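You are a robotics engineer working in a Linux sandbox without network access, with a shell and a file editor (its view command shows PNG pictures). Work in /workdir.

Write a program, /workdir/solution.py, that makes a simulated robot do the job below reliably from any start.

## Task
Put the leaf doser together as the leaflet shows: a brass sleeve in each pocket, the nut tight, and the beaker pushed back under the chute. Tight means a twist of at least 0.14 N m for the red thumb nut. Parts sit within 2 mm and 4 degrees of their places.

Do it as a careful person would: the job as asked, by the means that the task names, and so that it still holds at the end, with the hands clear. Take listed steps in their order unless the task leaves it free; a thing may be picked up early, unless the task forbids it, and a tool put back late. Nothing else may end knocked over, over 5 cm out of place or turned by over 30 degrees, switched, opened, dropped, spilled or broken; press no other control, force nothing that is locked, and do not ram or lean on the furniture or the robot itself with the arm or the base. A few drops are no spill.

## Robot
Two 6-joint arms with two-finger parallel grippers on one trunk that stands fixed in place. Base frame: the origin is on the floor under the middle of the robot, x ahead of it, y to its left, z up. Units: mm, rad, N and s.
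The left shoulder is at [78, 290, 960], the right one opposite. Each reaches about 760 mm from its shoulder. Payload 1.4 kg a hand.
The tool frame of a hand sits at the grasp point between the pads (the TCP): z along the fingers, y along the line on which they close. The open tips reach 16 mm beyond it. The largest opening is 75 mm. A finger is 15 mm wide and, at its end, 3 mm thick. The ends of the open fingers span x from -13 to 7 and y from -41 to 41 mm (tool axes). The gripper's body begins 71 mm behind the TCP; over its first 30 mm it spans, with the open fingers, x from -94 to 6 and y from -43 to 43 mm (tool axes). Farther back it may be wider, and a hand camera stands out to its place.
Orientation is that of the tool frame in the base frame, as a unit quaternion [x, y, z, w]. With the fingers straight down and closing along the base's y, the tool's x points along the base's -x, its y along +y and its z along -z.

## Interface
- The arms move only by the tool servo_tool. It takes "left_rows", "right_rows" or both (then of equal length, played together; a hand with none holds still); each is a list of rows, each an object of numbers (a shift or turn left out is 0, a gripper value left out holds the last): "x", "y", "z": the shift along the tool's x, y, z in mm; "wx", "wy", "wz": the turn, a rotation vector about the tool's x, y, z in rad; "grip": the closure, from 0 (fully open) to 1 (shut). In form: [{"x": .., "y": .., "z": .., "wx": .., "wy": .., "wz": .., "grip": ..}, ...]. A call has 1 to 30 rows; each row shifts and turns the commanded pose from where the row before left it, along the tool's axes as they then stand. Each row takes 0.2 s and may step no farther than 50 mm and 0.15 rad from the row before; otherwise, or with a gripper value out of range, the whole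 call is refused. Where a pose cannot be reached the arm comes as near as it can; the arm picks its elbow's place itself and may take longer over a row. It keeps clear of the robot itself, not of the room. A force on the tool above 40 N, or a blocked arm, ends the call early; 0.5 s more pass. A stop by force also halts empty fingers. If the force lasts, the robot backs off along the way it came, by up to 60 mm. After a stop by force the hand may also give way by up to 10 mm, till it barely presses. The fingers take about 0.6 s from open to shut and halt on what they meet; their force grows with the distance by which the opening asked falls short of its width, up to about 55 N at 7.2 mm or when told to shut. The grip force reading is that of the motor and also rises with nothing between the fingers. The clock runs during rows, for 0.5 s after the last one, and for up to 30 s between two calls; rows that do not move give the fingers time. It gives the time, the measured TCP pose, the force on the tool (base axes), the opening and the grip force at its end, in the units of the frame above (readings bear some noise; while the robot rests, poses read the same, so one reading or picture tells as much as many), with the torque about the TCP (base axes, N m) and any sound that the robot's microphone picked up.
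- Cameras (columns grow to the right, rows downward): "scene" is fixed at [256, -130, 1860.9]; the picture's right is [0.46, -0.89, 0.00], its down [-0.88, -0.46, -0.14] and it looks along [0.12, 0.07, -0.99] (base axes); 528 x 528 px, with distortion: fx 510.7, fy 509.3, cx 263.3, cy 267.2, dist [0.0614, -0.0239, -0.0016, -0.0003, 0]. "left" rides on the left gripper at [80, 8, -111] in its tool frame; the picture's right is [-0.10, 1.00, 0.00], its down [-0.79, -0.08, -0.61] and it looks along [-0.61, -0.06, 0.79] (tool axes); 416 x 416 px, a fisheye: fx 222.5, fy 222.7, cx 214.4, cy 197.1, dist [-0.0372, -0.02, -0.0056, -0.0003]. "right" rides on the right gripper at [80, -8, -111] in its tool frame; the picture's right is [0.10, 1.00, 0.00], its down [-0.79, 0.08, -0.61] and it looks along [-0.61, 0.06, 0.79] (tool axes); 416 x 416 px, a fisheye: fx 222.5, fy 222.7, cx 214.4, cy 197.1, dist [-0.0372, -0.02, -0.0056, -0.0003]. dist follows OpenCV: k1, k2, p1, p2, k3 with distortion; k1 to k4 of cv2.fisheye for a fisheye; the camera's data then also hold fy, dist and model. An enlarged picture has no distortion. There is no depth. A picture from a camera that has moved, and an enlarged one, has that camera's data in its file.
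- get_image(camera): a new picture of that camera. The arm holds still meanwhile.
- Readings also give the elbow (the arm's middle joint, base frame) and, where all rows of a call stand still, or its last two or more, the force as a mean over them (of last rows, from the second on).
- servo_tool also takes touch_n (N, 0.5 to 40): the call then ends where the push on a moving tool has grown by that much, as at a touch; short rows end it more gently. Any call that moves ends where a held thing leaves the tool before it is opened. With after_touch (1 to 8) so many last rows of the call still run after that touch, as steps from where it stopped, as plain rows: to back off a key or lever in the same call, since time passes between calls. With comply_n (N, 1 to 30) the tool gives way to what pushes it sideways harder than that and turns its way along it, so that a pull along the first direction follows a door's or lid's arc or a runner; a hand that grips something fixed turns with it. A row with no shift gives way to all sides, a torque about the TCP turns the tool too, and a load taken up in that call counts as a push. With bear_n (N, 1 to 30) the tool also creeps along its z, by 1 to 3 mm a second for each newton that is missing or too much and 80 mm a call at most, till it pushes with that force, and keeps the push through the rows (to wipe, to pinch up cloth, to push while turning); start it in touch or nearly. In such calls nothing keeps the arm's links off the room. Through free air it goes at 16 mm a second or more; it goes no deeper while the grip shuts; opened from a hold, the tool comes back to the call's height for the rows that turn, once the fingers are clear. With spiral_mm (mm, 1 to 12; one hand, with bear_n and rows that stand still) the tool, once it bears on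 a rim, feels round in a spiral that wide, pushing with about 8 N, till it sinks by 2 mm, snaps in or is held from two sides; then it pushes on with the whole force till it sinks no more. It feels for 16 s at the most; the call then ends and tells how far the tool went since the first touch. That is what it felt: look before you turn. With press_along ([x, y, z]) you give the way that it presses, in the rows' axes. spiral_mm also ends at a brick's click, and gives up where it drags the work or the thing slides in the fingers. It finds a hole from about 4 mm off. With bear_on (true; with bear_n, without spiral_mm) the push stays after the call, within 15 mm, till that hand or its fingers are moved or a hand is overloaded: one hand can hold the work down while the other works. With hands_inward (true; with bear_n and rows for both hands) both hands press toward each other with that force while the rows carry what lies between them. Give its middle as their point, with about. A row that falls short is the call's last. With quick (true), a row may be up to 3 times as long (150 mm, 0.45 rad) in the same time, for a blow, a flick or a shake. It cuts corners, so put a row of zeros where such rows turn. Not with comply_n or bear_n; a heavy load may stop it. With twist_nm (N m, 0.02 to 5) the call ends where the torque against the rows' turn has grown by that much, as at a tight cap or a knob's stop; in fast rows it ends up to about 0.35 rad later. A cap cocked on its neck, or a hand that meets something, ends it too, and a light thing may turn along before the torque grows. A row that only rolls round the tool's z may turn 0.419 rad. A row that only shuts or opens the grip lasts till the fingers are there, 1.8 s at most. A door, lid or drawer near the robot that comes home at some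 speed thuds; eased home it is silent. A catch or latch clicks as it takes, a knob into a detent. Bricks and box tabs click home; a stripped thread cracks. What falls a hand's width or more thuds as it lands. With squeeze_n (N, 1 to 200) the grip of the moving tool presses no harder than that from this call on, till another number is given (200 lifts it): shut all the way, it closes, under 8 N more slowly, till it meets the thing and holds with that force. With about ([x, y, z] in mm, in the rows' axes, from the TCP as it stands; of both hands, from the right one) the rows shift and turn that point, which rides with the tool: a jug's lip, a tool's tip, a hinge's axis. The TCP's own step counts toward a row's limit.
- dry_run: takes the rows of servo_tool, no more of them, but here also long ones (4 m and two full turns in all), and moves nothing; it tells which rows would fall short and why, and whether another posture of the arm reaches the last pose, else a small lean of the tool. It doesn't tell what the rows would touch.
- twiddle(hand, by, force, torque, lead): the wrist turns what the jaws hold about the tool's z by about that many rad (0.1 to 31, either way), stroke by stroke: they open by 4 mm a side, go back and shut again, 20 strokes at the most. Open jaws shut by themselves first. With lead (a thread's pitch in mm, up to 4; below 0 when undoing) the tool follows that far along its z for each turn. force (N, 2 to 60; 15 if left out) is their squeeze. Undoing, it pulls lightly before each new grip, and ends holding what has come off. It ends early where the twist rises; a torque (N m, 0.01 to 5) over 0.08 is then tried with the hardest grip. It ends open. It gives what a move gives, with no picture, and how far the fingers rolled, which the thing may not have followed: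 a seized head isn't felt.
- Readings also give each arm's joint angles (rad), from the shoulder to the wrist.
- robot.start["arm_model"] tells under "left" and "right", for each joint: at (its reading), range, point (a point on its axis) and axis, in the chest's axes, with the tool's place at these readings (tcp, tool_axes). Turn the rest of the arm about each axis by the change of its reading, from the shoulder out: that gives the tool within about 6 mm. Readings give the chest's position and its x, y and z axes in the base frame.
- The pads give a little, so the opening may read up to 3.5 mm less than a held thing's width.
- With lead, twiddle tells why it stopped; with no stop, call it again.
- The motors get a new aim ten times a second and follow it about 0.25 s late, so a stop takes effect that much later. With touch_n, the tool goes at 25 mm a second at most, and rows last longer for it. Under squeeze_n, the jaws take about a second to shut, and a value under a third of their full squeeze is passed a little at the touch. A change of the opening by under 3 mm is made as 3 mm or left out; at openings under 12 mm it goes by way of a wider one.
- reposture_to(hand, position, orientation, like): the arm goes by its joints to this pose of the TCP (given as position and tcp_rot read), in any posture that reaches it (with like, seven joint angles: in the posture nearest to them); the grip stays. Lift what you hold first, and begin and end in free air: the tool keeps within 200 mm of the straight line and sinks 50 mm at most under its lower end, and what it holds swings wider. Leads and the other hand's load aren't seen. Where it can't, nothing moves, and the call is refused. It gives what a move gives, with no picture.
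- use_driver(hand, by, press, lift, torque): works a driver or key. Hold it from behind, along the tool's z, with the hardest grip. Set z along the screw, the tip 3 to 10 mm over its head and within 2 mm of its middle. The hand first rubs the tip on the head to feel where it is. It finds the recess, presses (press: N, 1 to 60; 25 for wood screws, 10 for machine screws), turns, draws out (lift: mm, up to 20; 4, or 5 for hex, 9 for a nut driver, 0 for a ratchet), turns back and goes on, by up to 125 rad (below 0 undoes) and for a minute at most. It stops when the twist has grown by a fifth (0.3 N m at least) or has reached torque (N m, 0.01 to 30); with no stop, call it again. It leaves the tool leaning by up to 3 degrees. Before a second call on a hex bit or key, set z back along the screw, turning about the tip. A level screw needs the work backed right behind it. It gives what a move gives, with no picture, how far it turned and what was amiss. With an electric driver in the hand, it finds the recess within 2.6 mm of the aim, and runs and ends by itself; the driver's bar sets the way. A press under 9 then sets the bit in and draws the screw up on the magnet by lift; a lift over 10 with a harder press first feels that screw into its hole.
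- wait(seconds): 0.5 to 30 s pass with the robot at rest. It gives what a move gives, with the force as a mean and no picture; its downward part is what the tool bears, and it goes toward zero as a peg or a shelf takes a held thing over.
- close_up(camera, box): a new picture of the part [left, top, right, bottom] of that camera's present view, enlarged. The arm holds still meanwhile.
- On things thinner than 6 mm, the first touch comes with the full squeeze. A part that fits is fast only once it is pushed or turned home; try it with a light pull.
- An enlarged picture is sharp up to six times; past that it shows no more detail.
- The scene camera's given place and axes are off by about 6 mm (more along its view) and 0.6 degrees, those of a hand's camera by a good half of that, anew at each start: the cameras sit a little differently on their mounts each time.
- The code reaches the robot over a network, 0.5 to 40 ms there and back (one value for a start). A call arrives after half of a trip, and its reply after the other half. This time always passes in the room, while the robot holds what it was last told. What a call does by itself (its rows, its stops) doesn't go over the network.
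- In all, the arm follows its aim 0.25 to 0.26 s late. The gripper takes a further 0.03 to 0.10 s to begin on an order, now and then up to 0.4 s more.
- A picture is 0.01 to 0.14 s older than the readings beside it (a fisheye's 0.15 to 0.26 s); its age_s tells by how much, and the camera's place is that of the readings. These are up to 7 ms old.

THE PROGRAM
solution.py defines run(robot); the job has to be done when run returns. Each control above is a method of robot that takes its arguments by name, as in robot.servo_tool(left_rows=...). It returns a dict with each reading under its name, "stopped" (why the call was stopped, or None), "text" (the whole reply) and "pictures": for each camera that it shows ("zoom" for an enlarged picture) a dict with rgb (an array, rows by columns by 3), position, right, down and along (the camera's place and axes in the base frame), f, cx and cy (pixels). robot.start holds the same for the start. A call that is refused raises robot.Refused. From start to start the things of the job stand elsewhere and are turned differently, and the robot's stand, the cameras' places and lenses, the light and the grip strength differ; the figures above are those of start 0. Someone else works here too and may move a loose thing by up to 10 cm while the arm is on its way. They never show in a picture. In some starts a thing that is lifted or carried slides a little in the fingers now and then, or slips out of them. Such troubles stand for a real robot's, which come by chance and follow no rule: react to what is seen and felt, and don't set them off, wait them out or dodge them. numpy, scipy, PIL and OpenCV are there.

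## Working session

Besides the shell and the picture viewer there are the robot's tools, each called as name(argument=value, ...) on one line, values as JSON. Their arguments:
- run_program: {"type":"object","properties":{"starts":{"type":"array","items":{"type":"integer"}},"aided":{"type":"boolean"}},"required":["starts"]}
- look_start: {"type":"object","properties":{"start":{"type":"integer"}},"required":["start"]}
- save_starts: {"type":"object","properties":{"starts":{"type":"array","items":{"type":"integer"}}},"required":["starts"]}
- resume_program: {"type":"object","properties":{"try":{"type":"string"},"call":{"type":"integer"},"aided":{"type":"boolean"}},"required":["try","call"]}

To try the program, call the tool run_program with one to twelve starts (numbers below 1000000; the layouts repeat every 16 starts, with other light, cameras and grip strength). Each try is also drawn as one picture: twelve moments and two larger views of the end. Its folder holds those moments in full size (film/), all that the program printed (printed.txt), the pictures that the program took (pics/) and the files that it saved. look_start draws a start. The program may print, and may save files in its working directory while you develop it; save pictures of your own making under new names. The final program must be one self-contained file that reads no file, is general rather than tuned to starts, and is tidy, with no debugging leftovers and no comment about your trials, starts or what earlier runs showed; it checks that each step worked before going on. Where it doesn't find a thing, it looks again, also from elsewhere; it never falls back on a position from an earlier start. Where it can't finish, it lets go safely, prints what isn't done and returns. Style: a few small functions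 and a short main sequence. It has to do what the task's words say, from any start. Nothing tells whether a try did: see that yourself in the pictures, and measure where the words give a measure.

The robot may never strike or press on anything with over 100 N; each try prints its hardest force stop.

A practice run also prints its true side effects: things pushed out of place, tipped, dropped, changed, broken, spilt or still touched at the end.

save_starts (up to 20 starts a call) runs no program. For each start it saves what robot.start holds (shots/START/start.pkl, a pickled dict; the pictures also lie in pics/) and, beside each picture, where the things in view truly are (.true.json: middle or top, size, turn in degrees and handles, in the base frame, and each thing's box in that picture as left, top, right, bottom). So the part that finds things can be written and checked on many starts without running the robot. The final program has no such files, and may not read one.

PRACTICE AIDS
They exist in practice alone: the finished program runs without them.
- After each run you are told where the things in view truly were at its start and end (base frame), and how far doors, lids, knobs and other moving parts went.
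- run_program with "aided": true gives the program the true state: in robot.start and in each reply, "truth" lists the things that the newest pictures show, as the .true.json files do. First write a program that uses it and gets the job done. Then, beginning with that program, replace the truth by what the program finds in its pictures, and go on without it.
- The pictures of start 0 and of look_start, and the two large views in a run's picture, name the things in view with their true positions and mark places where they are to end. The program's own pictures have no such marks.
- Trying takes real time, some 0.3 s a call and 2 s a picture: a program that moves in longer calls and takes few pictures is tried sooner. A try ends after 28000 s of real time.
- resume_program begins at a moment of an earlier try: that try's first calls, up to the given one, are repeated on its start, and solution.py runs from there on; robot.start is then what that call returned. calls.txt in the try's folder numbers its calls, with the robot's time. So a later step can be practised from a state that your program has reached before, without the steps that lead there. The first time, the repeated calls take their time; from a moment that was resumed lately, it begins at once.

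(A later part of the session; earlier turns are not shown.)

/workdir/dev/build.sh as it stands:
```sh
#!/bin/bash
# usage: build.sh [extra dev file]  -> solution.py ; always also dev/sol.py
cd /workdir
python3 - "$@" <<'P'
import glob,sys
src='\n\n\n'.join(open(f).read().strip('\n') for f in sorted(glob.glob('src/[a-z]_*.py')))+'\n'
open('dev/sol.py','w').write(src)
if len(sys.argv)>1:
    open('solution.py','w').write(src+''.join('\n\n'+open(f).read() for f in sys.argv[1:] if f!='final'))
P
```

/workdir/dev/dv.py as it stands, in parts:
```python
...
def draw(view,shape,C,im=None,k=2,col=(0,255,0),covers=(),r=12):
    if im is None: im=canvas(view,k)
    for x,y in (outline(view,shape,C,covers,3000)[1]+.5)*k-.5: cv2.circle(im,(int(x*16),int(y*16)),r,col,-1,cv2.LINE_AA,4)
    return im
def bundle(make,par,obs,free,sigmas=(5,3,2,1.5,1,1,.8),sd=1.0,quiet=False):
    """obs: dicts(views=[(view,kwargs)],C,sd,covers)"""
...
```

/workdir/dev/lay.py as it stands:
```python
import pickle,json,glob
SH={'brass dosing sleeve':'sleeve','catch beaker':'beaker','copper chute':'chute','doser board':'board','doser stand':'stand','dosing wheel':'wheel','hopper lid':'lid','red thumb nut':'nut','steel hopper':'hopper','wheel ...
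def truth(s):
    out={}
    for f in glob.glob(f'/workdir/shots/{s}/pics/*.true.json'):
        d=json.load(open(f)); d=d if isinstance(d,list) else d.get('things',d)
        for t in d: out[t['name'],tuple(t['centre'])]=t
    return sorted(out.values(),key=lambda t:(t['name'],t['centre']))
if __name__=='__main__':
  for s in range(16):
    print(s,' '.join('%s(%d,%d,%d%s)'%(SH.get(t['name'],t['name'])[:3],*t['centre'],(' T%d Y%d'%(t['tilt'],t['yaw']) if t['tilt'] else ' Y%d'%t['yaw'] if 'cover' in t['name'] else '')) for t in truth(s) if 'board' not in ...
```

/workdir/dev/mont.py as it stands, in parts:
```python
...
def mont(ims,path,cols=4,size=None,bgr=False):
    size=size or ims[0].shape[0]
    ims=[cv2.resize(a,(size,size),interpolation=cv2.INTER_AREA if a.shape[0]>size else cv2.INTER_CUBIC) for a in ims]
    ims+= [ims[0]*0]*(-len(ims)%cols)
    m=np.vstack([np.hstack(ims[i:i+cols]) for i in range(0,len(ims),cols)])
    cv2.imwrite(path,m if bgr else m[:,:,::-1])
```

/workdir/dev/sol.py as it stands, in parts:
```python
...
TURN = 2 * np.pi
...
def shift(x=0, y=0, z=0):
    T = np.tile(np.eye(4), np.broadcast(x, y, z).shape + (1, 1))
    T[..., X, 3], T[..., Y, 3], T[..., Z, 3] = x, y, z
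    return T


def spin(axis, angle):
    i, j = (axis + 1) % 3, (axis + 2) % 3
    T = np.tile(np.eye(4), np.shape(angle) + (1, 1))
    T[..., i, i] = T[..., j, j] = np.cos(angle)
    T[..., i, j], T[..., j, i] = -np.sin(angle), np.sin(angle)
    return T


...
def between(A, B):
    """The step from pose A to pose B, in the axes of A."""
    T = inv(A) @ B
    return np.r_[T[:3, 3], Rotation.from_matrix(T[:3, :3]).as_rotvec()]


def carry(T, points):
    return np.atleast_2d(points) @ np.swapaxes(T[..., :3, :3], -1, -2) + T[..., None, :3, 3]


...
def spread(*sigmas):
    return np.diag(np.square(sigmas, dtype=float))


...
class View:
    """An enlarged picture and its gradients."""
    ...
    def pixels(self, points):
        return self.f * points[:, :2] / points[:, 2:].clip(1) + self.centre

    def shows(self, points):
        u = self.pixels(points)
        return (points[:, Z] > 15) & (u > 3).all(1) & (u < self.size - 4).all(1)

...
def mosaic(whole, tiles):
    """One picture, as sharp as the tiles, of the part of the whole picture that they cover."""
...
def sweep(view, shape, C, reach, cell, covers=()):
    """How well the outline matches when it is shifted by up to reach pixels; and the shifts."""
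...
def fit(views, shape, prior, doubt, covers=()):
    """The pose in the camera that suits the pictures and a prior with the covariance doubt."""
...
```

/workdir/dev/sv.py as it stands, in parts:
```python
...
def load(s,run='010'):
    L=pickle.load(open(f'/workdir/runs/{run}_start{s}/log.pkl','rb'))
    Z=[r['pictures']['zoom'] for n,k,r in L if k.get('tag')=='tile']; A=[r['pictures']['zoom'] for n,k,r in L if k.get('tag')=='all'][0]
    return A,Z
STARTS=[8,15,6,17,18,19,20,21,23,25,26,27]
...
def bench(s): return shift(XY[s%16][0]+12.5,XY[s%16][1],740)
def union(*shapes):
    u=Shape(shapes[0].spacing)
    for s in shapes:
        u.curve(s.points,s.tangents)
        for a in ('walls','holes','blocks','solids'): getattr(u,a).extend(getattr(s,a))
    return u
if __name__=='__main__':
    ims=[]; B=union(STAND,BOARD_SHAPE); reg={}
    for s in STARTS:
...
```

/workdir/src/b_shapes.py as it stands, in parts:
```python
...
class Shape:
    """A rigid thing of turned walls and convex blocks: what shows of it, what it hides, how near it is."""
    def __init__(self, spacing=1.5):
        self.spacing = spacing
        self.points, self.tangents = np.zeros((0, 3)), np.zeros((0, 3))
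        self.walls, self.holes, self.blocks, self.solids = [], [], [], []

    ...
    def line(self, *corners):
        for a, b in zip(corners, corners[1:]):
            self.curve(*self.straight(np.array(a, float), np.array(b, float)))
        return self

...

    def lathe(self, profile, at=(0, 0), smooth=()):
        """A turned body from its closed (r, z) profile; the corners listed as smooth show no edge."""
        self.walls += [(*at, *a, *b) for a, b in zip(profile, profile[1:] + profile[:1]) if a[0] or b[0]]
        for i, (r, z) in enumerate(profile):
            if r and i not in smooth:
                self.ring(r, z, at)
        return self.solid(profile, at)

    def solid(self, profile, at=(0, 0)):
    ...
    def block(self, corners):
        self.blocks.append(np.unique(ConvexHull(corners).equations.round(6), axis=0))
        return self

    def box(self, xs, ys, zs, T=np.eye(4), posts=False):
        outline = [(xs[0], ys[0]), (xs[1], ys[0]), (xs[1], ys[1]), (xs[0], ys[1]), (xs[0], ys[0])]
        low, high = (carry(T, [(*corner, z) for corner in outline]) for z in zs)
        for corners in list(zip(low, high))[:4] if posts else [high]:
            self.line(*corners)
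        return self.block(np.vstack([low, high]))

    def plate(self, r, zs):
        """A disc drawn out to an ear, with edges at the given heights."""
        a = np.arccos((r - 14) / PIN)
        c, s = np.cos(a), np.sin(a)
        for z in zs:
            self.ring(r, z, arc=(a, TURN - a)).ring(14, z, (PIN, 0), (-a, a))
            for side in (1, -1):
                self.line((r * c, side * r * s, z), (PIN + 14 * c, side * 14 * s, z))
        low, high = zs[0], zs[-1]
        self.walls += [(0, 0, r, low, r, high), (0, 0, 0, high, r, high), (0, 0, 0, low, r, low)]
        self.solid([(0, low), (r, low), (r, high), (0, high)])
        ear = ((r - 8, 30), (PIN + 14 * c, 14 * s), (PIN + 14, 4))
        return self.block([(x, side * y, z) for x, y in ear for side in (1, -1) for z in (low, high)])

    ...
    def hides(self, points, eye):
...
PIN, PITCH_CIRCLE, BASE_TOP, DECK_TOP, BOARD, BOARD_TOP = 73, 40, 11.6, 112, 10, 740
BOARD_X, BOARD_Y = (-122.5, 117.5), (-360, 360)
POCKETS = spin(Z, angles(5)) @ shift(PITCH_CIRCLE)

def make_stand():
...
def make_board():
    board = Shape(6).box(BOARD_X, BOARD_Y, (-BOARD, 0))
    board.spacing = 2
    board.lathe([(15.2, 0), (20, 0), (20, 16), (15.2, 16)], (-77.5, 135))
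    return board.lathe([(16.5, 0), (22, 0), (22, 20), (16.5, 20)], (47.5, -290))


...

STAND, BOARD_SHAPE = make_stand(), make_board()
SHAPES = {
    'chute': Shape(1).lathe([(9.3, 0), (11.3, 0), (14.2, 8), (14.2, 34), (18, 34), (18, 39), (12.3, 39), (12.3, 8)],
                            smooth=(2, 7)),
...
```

View /workdir/pics/a.png

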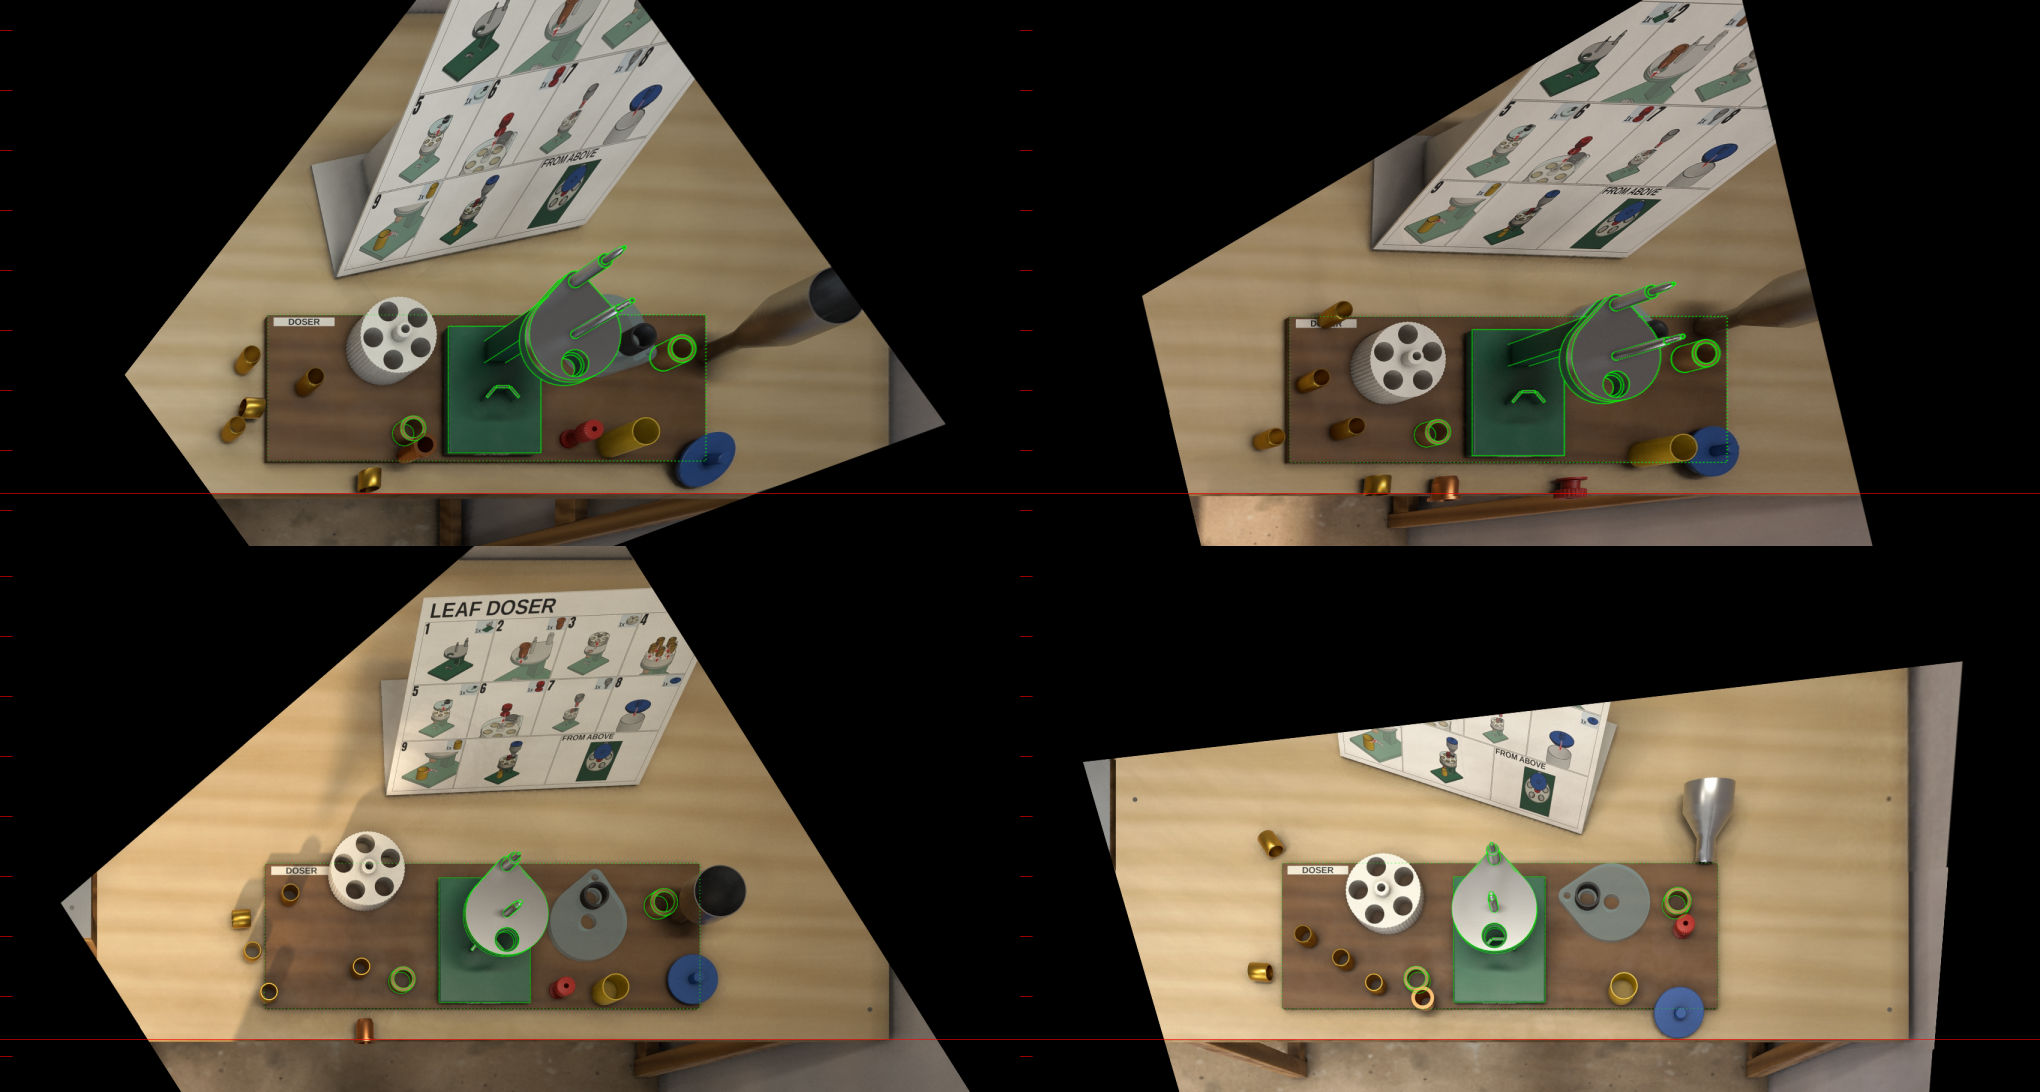

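```bash
cd /workdir && python3 - <<'E'
import re
s=open('src/b_shapes.py').read()
s=s.replace("""        self.points, self.tangents = np.zeros((0, 3)), np.zeros((0, 3))
""","""        self.points, self.tangents, self.skin = np.zeros((0, 3)), np.zeros((0, 3)), np.zeros((0, 3))
""")
s=s.replace("""        self.walls += [(*at, *a, *b) for a, b in zip(profile, profile[1:] + profile[:1]) if a[0] or b[0]]
        for i""","""        for a, b in zip(profile, profile[1:] + profile[:1]):
            self.wall(a, b, at)
        for i""")
s=s.replace("""    def lathe(self, profile""","""    def wall(self, a, b, at=(0, 0)):
        \"\"\"The surface of revolution between two (r, z) corners, with points strewn over it.\"\"\"
        k = np.arange(int((a[0] + b[0]) * norm(np.subtract(a, b)) / (8 * self.spacing ** 2)))
        r, z = (a + np.outer((k + .5) / max(len(k), 1), np.subtract(b, a))).T
        self.skin = np.vstack([self.skin, np.c_[at[X] + r * np.cos(2.4 * k), at[Y] + r * np.sin(2.4 * k), z]])
        self.walls += [(*at, *a, *b)] if a[0] or b[0] else []

    def lathe(self, profile""")
s=s.replace("""        self.walls += [(0, 0, r, low, r, high), (0, 0, 0, high, r, high), (0, 0, 0, low, r, low)]
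        self.solid([(0, low), (r, low), (r, high), (0, high)])
""","""        self.lathe([(0, low), (r, low), (r, high), (0, high)], smooth=(1, 2))
""")
s=s.replace("""BOARD_X, BOARD_Y = (-122.5, 117.5), (-360, 360)
""","""BOARD_X, BOARD_Y, TABLE_X, TABLE_Y = (-122.5, 117.5), (-360, 360), (-172.5, 620), (-670, 630)
""")
s=s.replace("""STAND, BOARD_SHAPE = make_stand(), make_board()
SHAPES = {
""","""def make_leaflet():
    return Shape(6).box((-210, 210), (0, 297), (-3, 0), spin(Z, -TURN / 4) @ spin(X, 1.1))


def make_fingers(gap):
    fingers = Shape(1)
    for side in (1, -1):
        back = [(6.6, 14.7, -29.5), (6.3, 7.7, -12), (5.6, 3.1, 15.7)]
        face = [(5.6, 0, 15.7), (-5, 0, 14.3), (-18.3, 0.2, 0.5), (-48.9, 2.15, -34.5)]
        corners = (np.array(back + face + [(6.9, 1.7, -29.5), (7, 30, -65), (7, 3, -65), (-65, 3, -65)]) + (
            0, gap / 2, 0)) * (1, side, 1)
        fingers.line(*corners[:7]).block(corners[1:8]).block(corners[[0, 1, 6, 7, 8, 9, 10]])
    return fingers


SHAPES = {
    'stand': make_stand(),
    'board': make_board(),
    'table': Shape(20).box(TABLE_X, TABLE_Y, (-BOARD - 30, -BOARD)),
    'leaflet': make_leaflet(),
""")
open('src/b_shapes.py','w').write(s)
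E
sed -i "s/union(STAND,BOARD_SHAPE)/union(SHAPES['stand'],SHAPES['board'])/" dev/sv.py
dev/build.sh; cat > dev/sv2.py <<'E'
from sv import *
reg=pickle.load(open('/workdir/dev/reg.pkl','rb'))
LY={'sleeve':((14.9,2.5),(14.9,27.5)),'chute':((14.2,8),(14.2,34)),'nut':((15,0),(15.2,31)),'hopper':((15.7,3),(40,73))}
stats={}; lobs=[]; bobs=[]; ims=[]
for s in STARTS:
    A,Zs=load(s); v=View(mosaic(A,Zs)); I=reg[s]@inv(bench(s))
    g=np.array([[x,y,0] for x in range(-110,110,20) for y in range(-350,350,20) if abs(y)>90]); P=carry(reg[s],g); u=v.pixels(P[v.shows(P)]).astype(int)
    ref=np.median(v.rgb[u[:,1],u[:,0]],0); print(s,ref,ref/ref[1],end=' ')
    cov=[(SHAPES['stand'],reg[s])]
    for t in truth(s%16):
        k=SH.get(t['name'])
        if k in(None,'board','stand') or t['tilt']>5: continue
        yw=np.radians(t['yaw']+90); T=shift(*t['centre'][:2],t['foot_top_z'][0])@spin(Z,yw)@shift(-12.5*(k=='cover'))
        sh=SHAPES[k]; C,H,q=fit([v],sh,I@T,spread(3,3,1,.01,.01,.05),cov)
        P=sh.skin; P=P[v.shows(carry(C,P))&~sh.hides(P,inv(C)[:3,3])]
        if len(P)<5: continue
        u=v.pixels(carry(C,P)).round().astype(int); c=v.rgb[u[:,1],u[:,0]]*(np.array([130,96,74])/ref)
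        hsv=cv2.cvtColor((c/255).astype(np.float32)[None],cv2.COLOR_RGB2HSV)[0]; hsv[:,0]=(hsv[:,0]+60)%360-60
        stats.setdefault(k,[]).append((s,q,*between(I@T,C)[:3],*np.percentile(hsv*[1,100,100],[25,50,75],axis=0).T.ravel()))
    best=(-1,)
    for yaw in np.radians(np.arange(-40,41,3)):
        C=reg[s]@shift(230,0,-10)@spin(Z,yaw); sc,sf=sweep(v,SHAPES['leaflet'],C,260,8)
        if sc.max()>best[0]: best=(sc.max(),C,sf.reshape(-1,2)[sc.argmax()])
    C=best[1]; r=C[:3,3]+np.r_[best[2]*C[2,3]/v.f,0]; B=inv(reg[s]); e=B[:3,3]; d=B[:3,:3]@r; p=e+d*(-10-e[2])/d[2]; T=B@C; T[:3,3]=p
    C,H,q=fit([v],SHAPES['leaflet'],reg[s]@T,spread(15,15,1,.003,.003,.04)); print('leaflet %.2f %.2f'%(best[0],q),between(np.eye(4),B@C))
    lobs.append(dict(views=[(v,{})],C=C,prior=C.copy(),sd=[10,10,1,.003,.003,.04])); bobs.append(dict(views=[(v,{})],C=reg[s],sd=[5,5,5,.01,.01,.01]))
    ims.append(draw(v,SHAPES['leaflet'],C,k=1,r=50))
for k,a in stats.items():
    a=np.array(a); print(k,len(a),'q min/med',a[:,1].min().round(2),np.median(a[:,1]).round(2),'err',a[:,2:5].std(0)); print('    min',a[:,5:].min(0).round()); print('    med',np.median(a[:,5:],0).round()); print('    max',a[:,5:].max(0).round())
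mont(ims[:8],'/workdir/pics/a.png',4,480)
bundle(lambda w,h,a: Shape(6).box((-w*10,w*10),(0,h*10),(-3,0),spin(Z,-TURN/4)@spin(X,a/30)),dict(w=21,h=29.7,a=33),lobs,['w','h','a'],sigmas=(16,12,8,5,3,2,1.5,1))
def board(x0,x1,w,r0,R0,h0,r1,R1,h1):
    b=Shape(6).box((x0,x1),(-w,w),(-10,0)); b.spacing=2
    b.lathe([(r0,0),(R0,0),(R0,h0),(r0,h0)],(-77.5,135)).lathe([(r1,0),(R1,0),(R1,h1),(r1,h1)],(47.5,-290)); return union(SHAPES['stand'],b)
p=dict(x0=-122.5,x1=117.5,w=360,r0=15.2,R0=20,h0=16,r1=16.5,R1=22,h1=20); bundle(board,p,bobs,list(p),sd=2)
E
python3 dev/sv2.py
```

```text
8 [83.84 65.46 47.5 ] [1.28 1.   0.73] leaflet 0.57 0.49 [231.05  37.79  -9.8    0.    -0.     0.21]
15 [88.8  68.76 53.29] [1.29 1.   0.78] leaflet 0.55 0.45 [227.72  -8.31  -9.82   0.     0.     0.04]
6 [103.19  76.88  57.42] [1.34 1.   0.75] leaflet 0.43 0.41 [241.74 -43.43 -10.22   0.     0.     0.12]
17 [96.27 72.83 52.85] [1.32 1.   0.73] leaflet 0.44 0.47 [217.32 101.45  -9.97   0.     0.     0.  ]
18 [102.37  74.61  52.89] [1.37 1.   0.71] leaflet 0.44 0.44 [246.79 -34.09 -10.02   0.     0.     0.16]
19 [76.94 63.79 49.99] [1.21 1.   0.78] leaflet 0.52 0.51 [230.19  -3.81  -9.97  -0.     0.    -0.08]
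20 [87.87 70.04 55.08] [1.25 1.   0.79] leaflet 0.48 0.34 [227.53  31.59 -10.35  -0.    -0.     0.35]
21 [96.56 80.6  67.61] [1.2  1.   0.84] leaflet 0.42 0.47 [217.32 -85.11  -9.87   0.     0.    -0.14]
23 [80.9  60.69 43.9 ] [1.33 1.   0.72] leaflet 0.61 0.51 [228.12   9.62 -10.01  -0.     0.    -0.03]
25 [96.14 72.9  53.53] [1.32 1.   0.73] leaflet 0.43 0.38 [243.81 -51.02 -10.04  -0.     0.     0.04]
26 [107.04  88.2   74.06] [1.21 1.   0.84] leaflet 0.58 0.64 [ 204.23 -150.22   -9.97    0.      0.      0.16]
27 [122.96  94.91  69.98] [1.3  1.   0.74] leaflet 0.57 0.72 [234.98  63.92 -10.     0.     0.    -0.31]
sleeve 48 q min/med 0.41 0.61 err [0.69 0.68 0.05]
    min [24. 26. 27. 58. 67. 71. 22. 28. 36.]
    med [28. 29. 32. 73. 87. 92. 29. 42. 56.]
    max [33. 34. 36. 83. 93. 98. 59. 77. 85.]
beaker 8 q min/med 0.64 0.75 err [0.6  0.62 0.15]
    min [34. 36. 40. 58. 65. 86. 42. 49. 59.]
    med [38. 40. 41. 70. 82. 94. 47. 55. 65.]
    max [40. 41. 42. 80. 91. 97. 53. 60. 84.]
chute 10 q min/med 0.61 0.69 err [0.37 0.36 0.09]
    min [13. 20. 22. 55. 71. 88. 17. 28. 58.]
    med [17. 22. 24. 65. 80. 93. 23. 39. 68.]
    max [20. 23. 28. 69. 86. 95. 28. 49. 88.]
wheel 11 q min/med 0.62 0.68 err [0.42 0.49 0.13]
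    min [ -2.   2.  11.   5.   8.  11.  36.  58. 102.]
    med [ 22.  25.  27.  10.  19.  23.  50.  77. 113.]
    max [ 27.  29.  33.  18.  26.  34.  62. 134. 135.]
nut 9 q min/med 0.59 0.62 err [0.3  0.13 0.03]
    min [-0.  2.  4. 57. 64. 69. 33. 46. 72.]
    med [ 2.  4.  7. 63. 68. 76. 39. 52. 80.]
    max [ 3.  5.  9. 75. 78. 86. 46. 64. 81.]
hopper 9 q min/med 0.38 0.59 err [0.53 0.58 0.17]
    min [-4. 19. 24.  6. 15. 42. 11. 15. 34.]
    med [13. 27. 30.  9. 27. 48. 12. 18. 41.]
    max [ 26.  31. 231.  34.  42.  54.  35.  43.  61.]
cover 12 q min/med 0.42 0.46 err [0.2  0.64 0.41]
    min [-39. -33. -15.   3.   5.   8.  42.  47.  50.]
    med [23. 27. 51.  5.  7. 32. 45. 50. 52.]
    max [ 26.  50. 149.   9.  12.  41.  50.  63.  65.]
lid 6 q min/med 0.37 0.54 err [0.35 0.62 0.35]
    min [219. 219. 220.  42.  44.  45.  47.  56.  59.]
    med [221. 223. 224.  53.  56.  58.  52.  58.  63.]
    max [225. 226. 226.  64.  65.  67.  54.  64.  72.]
w=20.60(0.01) h=30.36(0.03) a=31.61(0.08) q 0.63
x0=-123.66(0.05) x1=117.38(0.07) w=359.86(0.08) r0=14.62(0.07) R0=20.62(0.05) h0=15.90(0.14) r1=15.65(0.06) R1=21.55(0.05) h1=19.80(0.16) q 0.57
```

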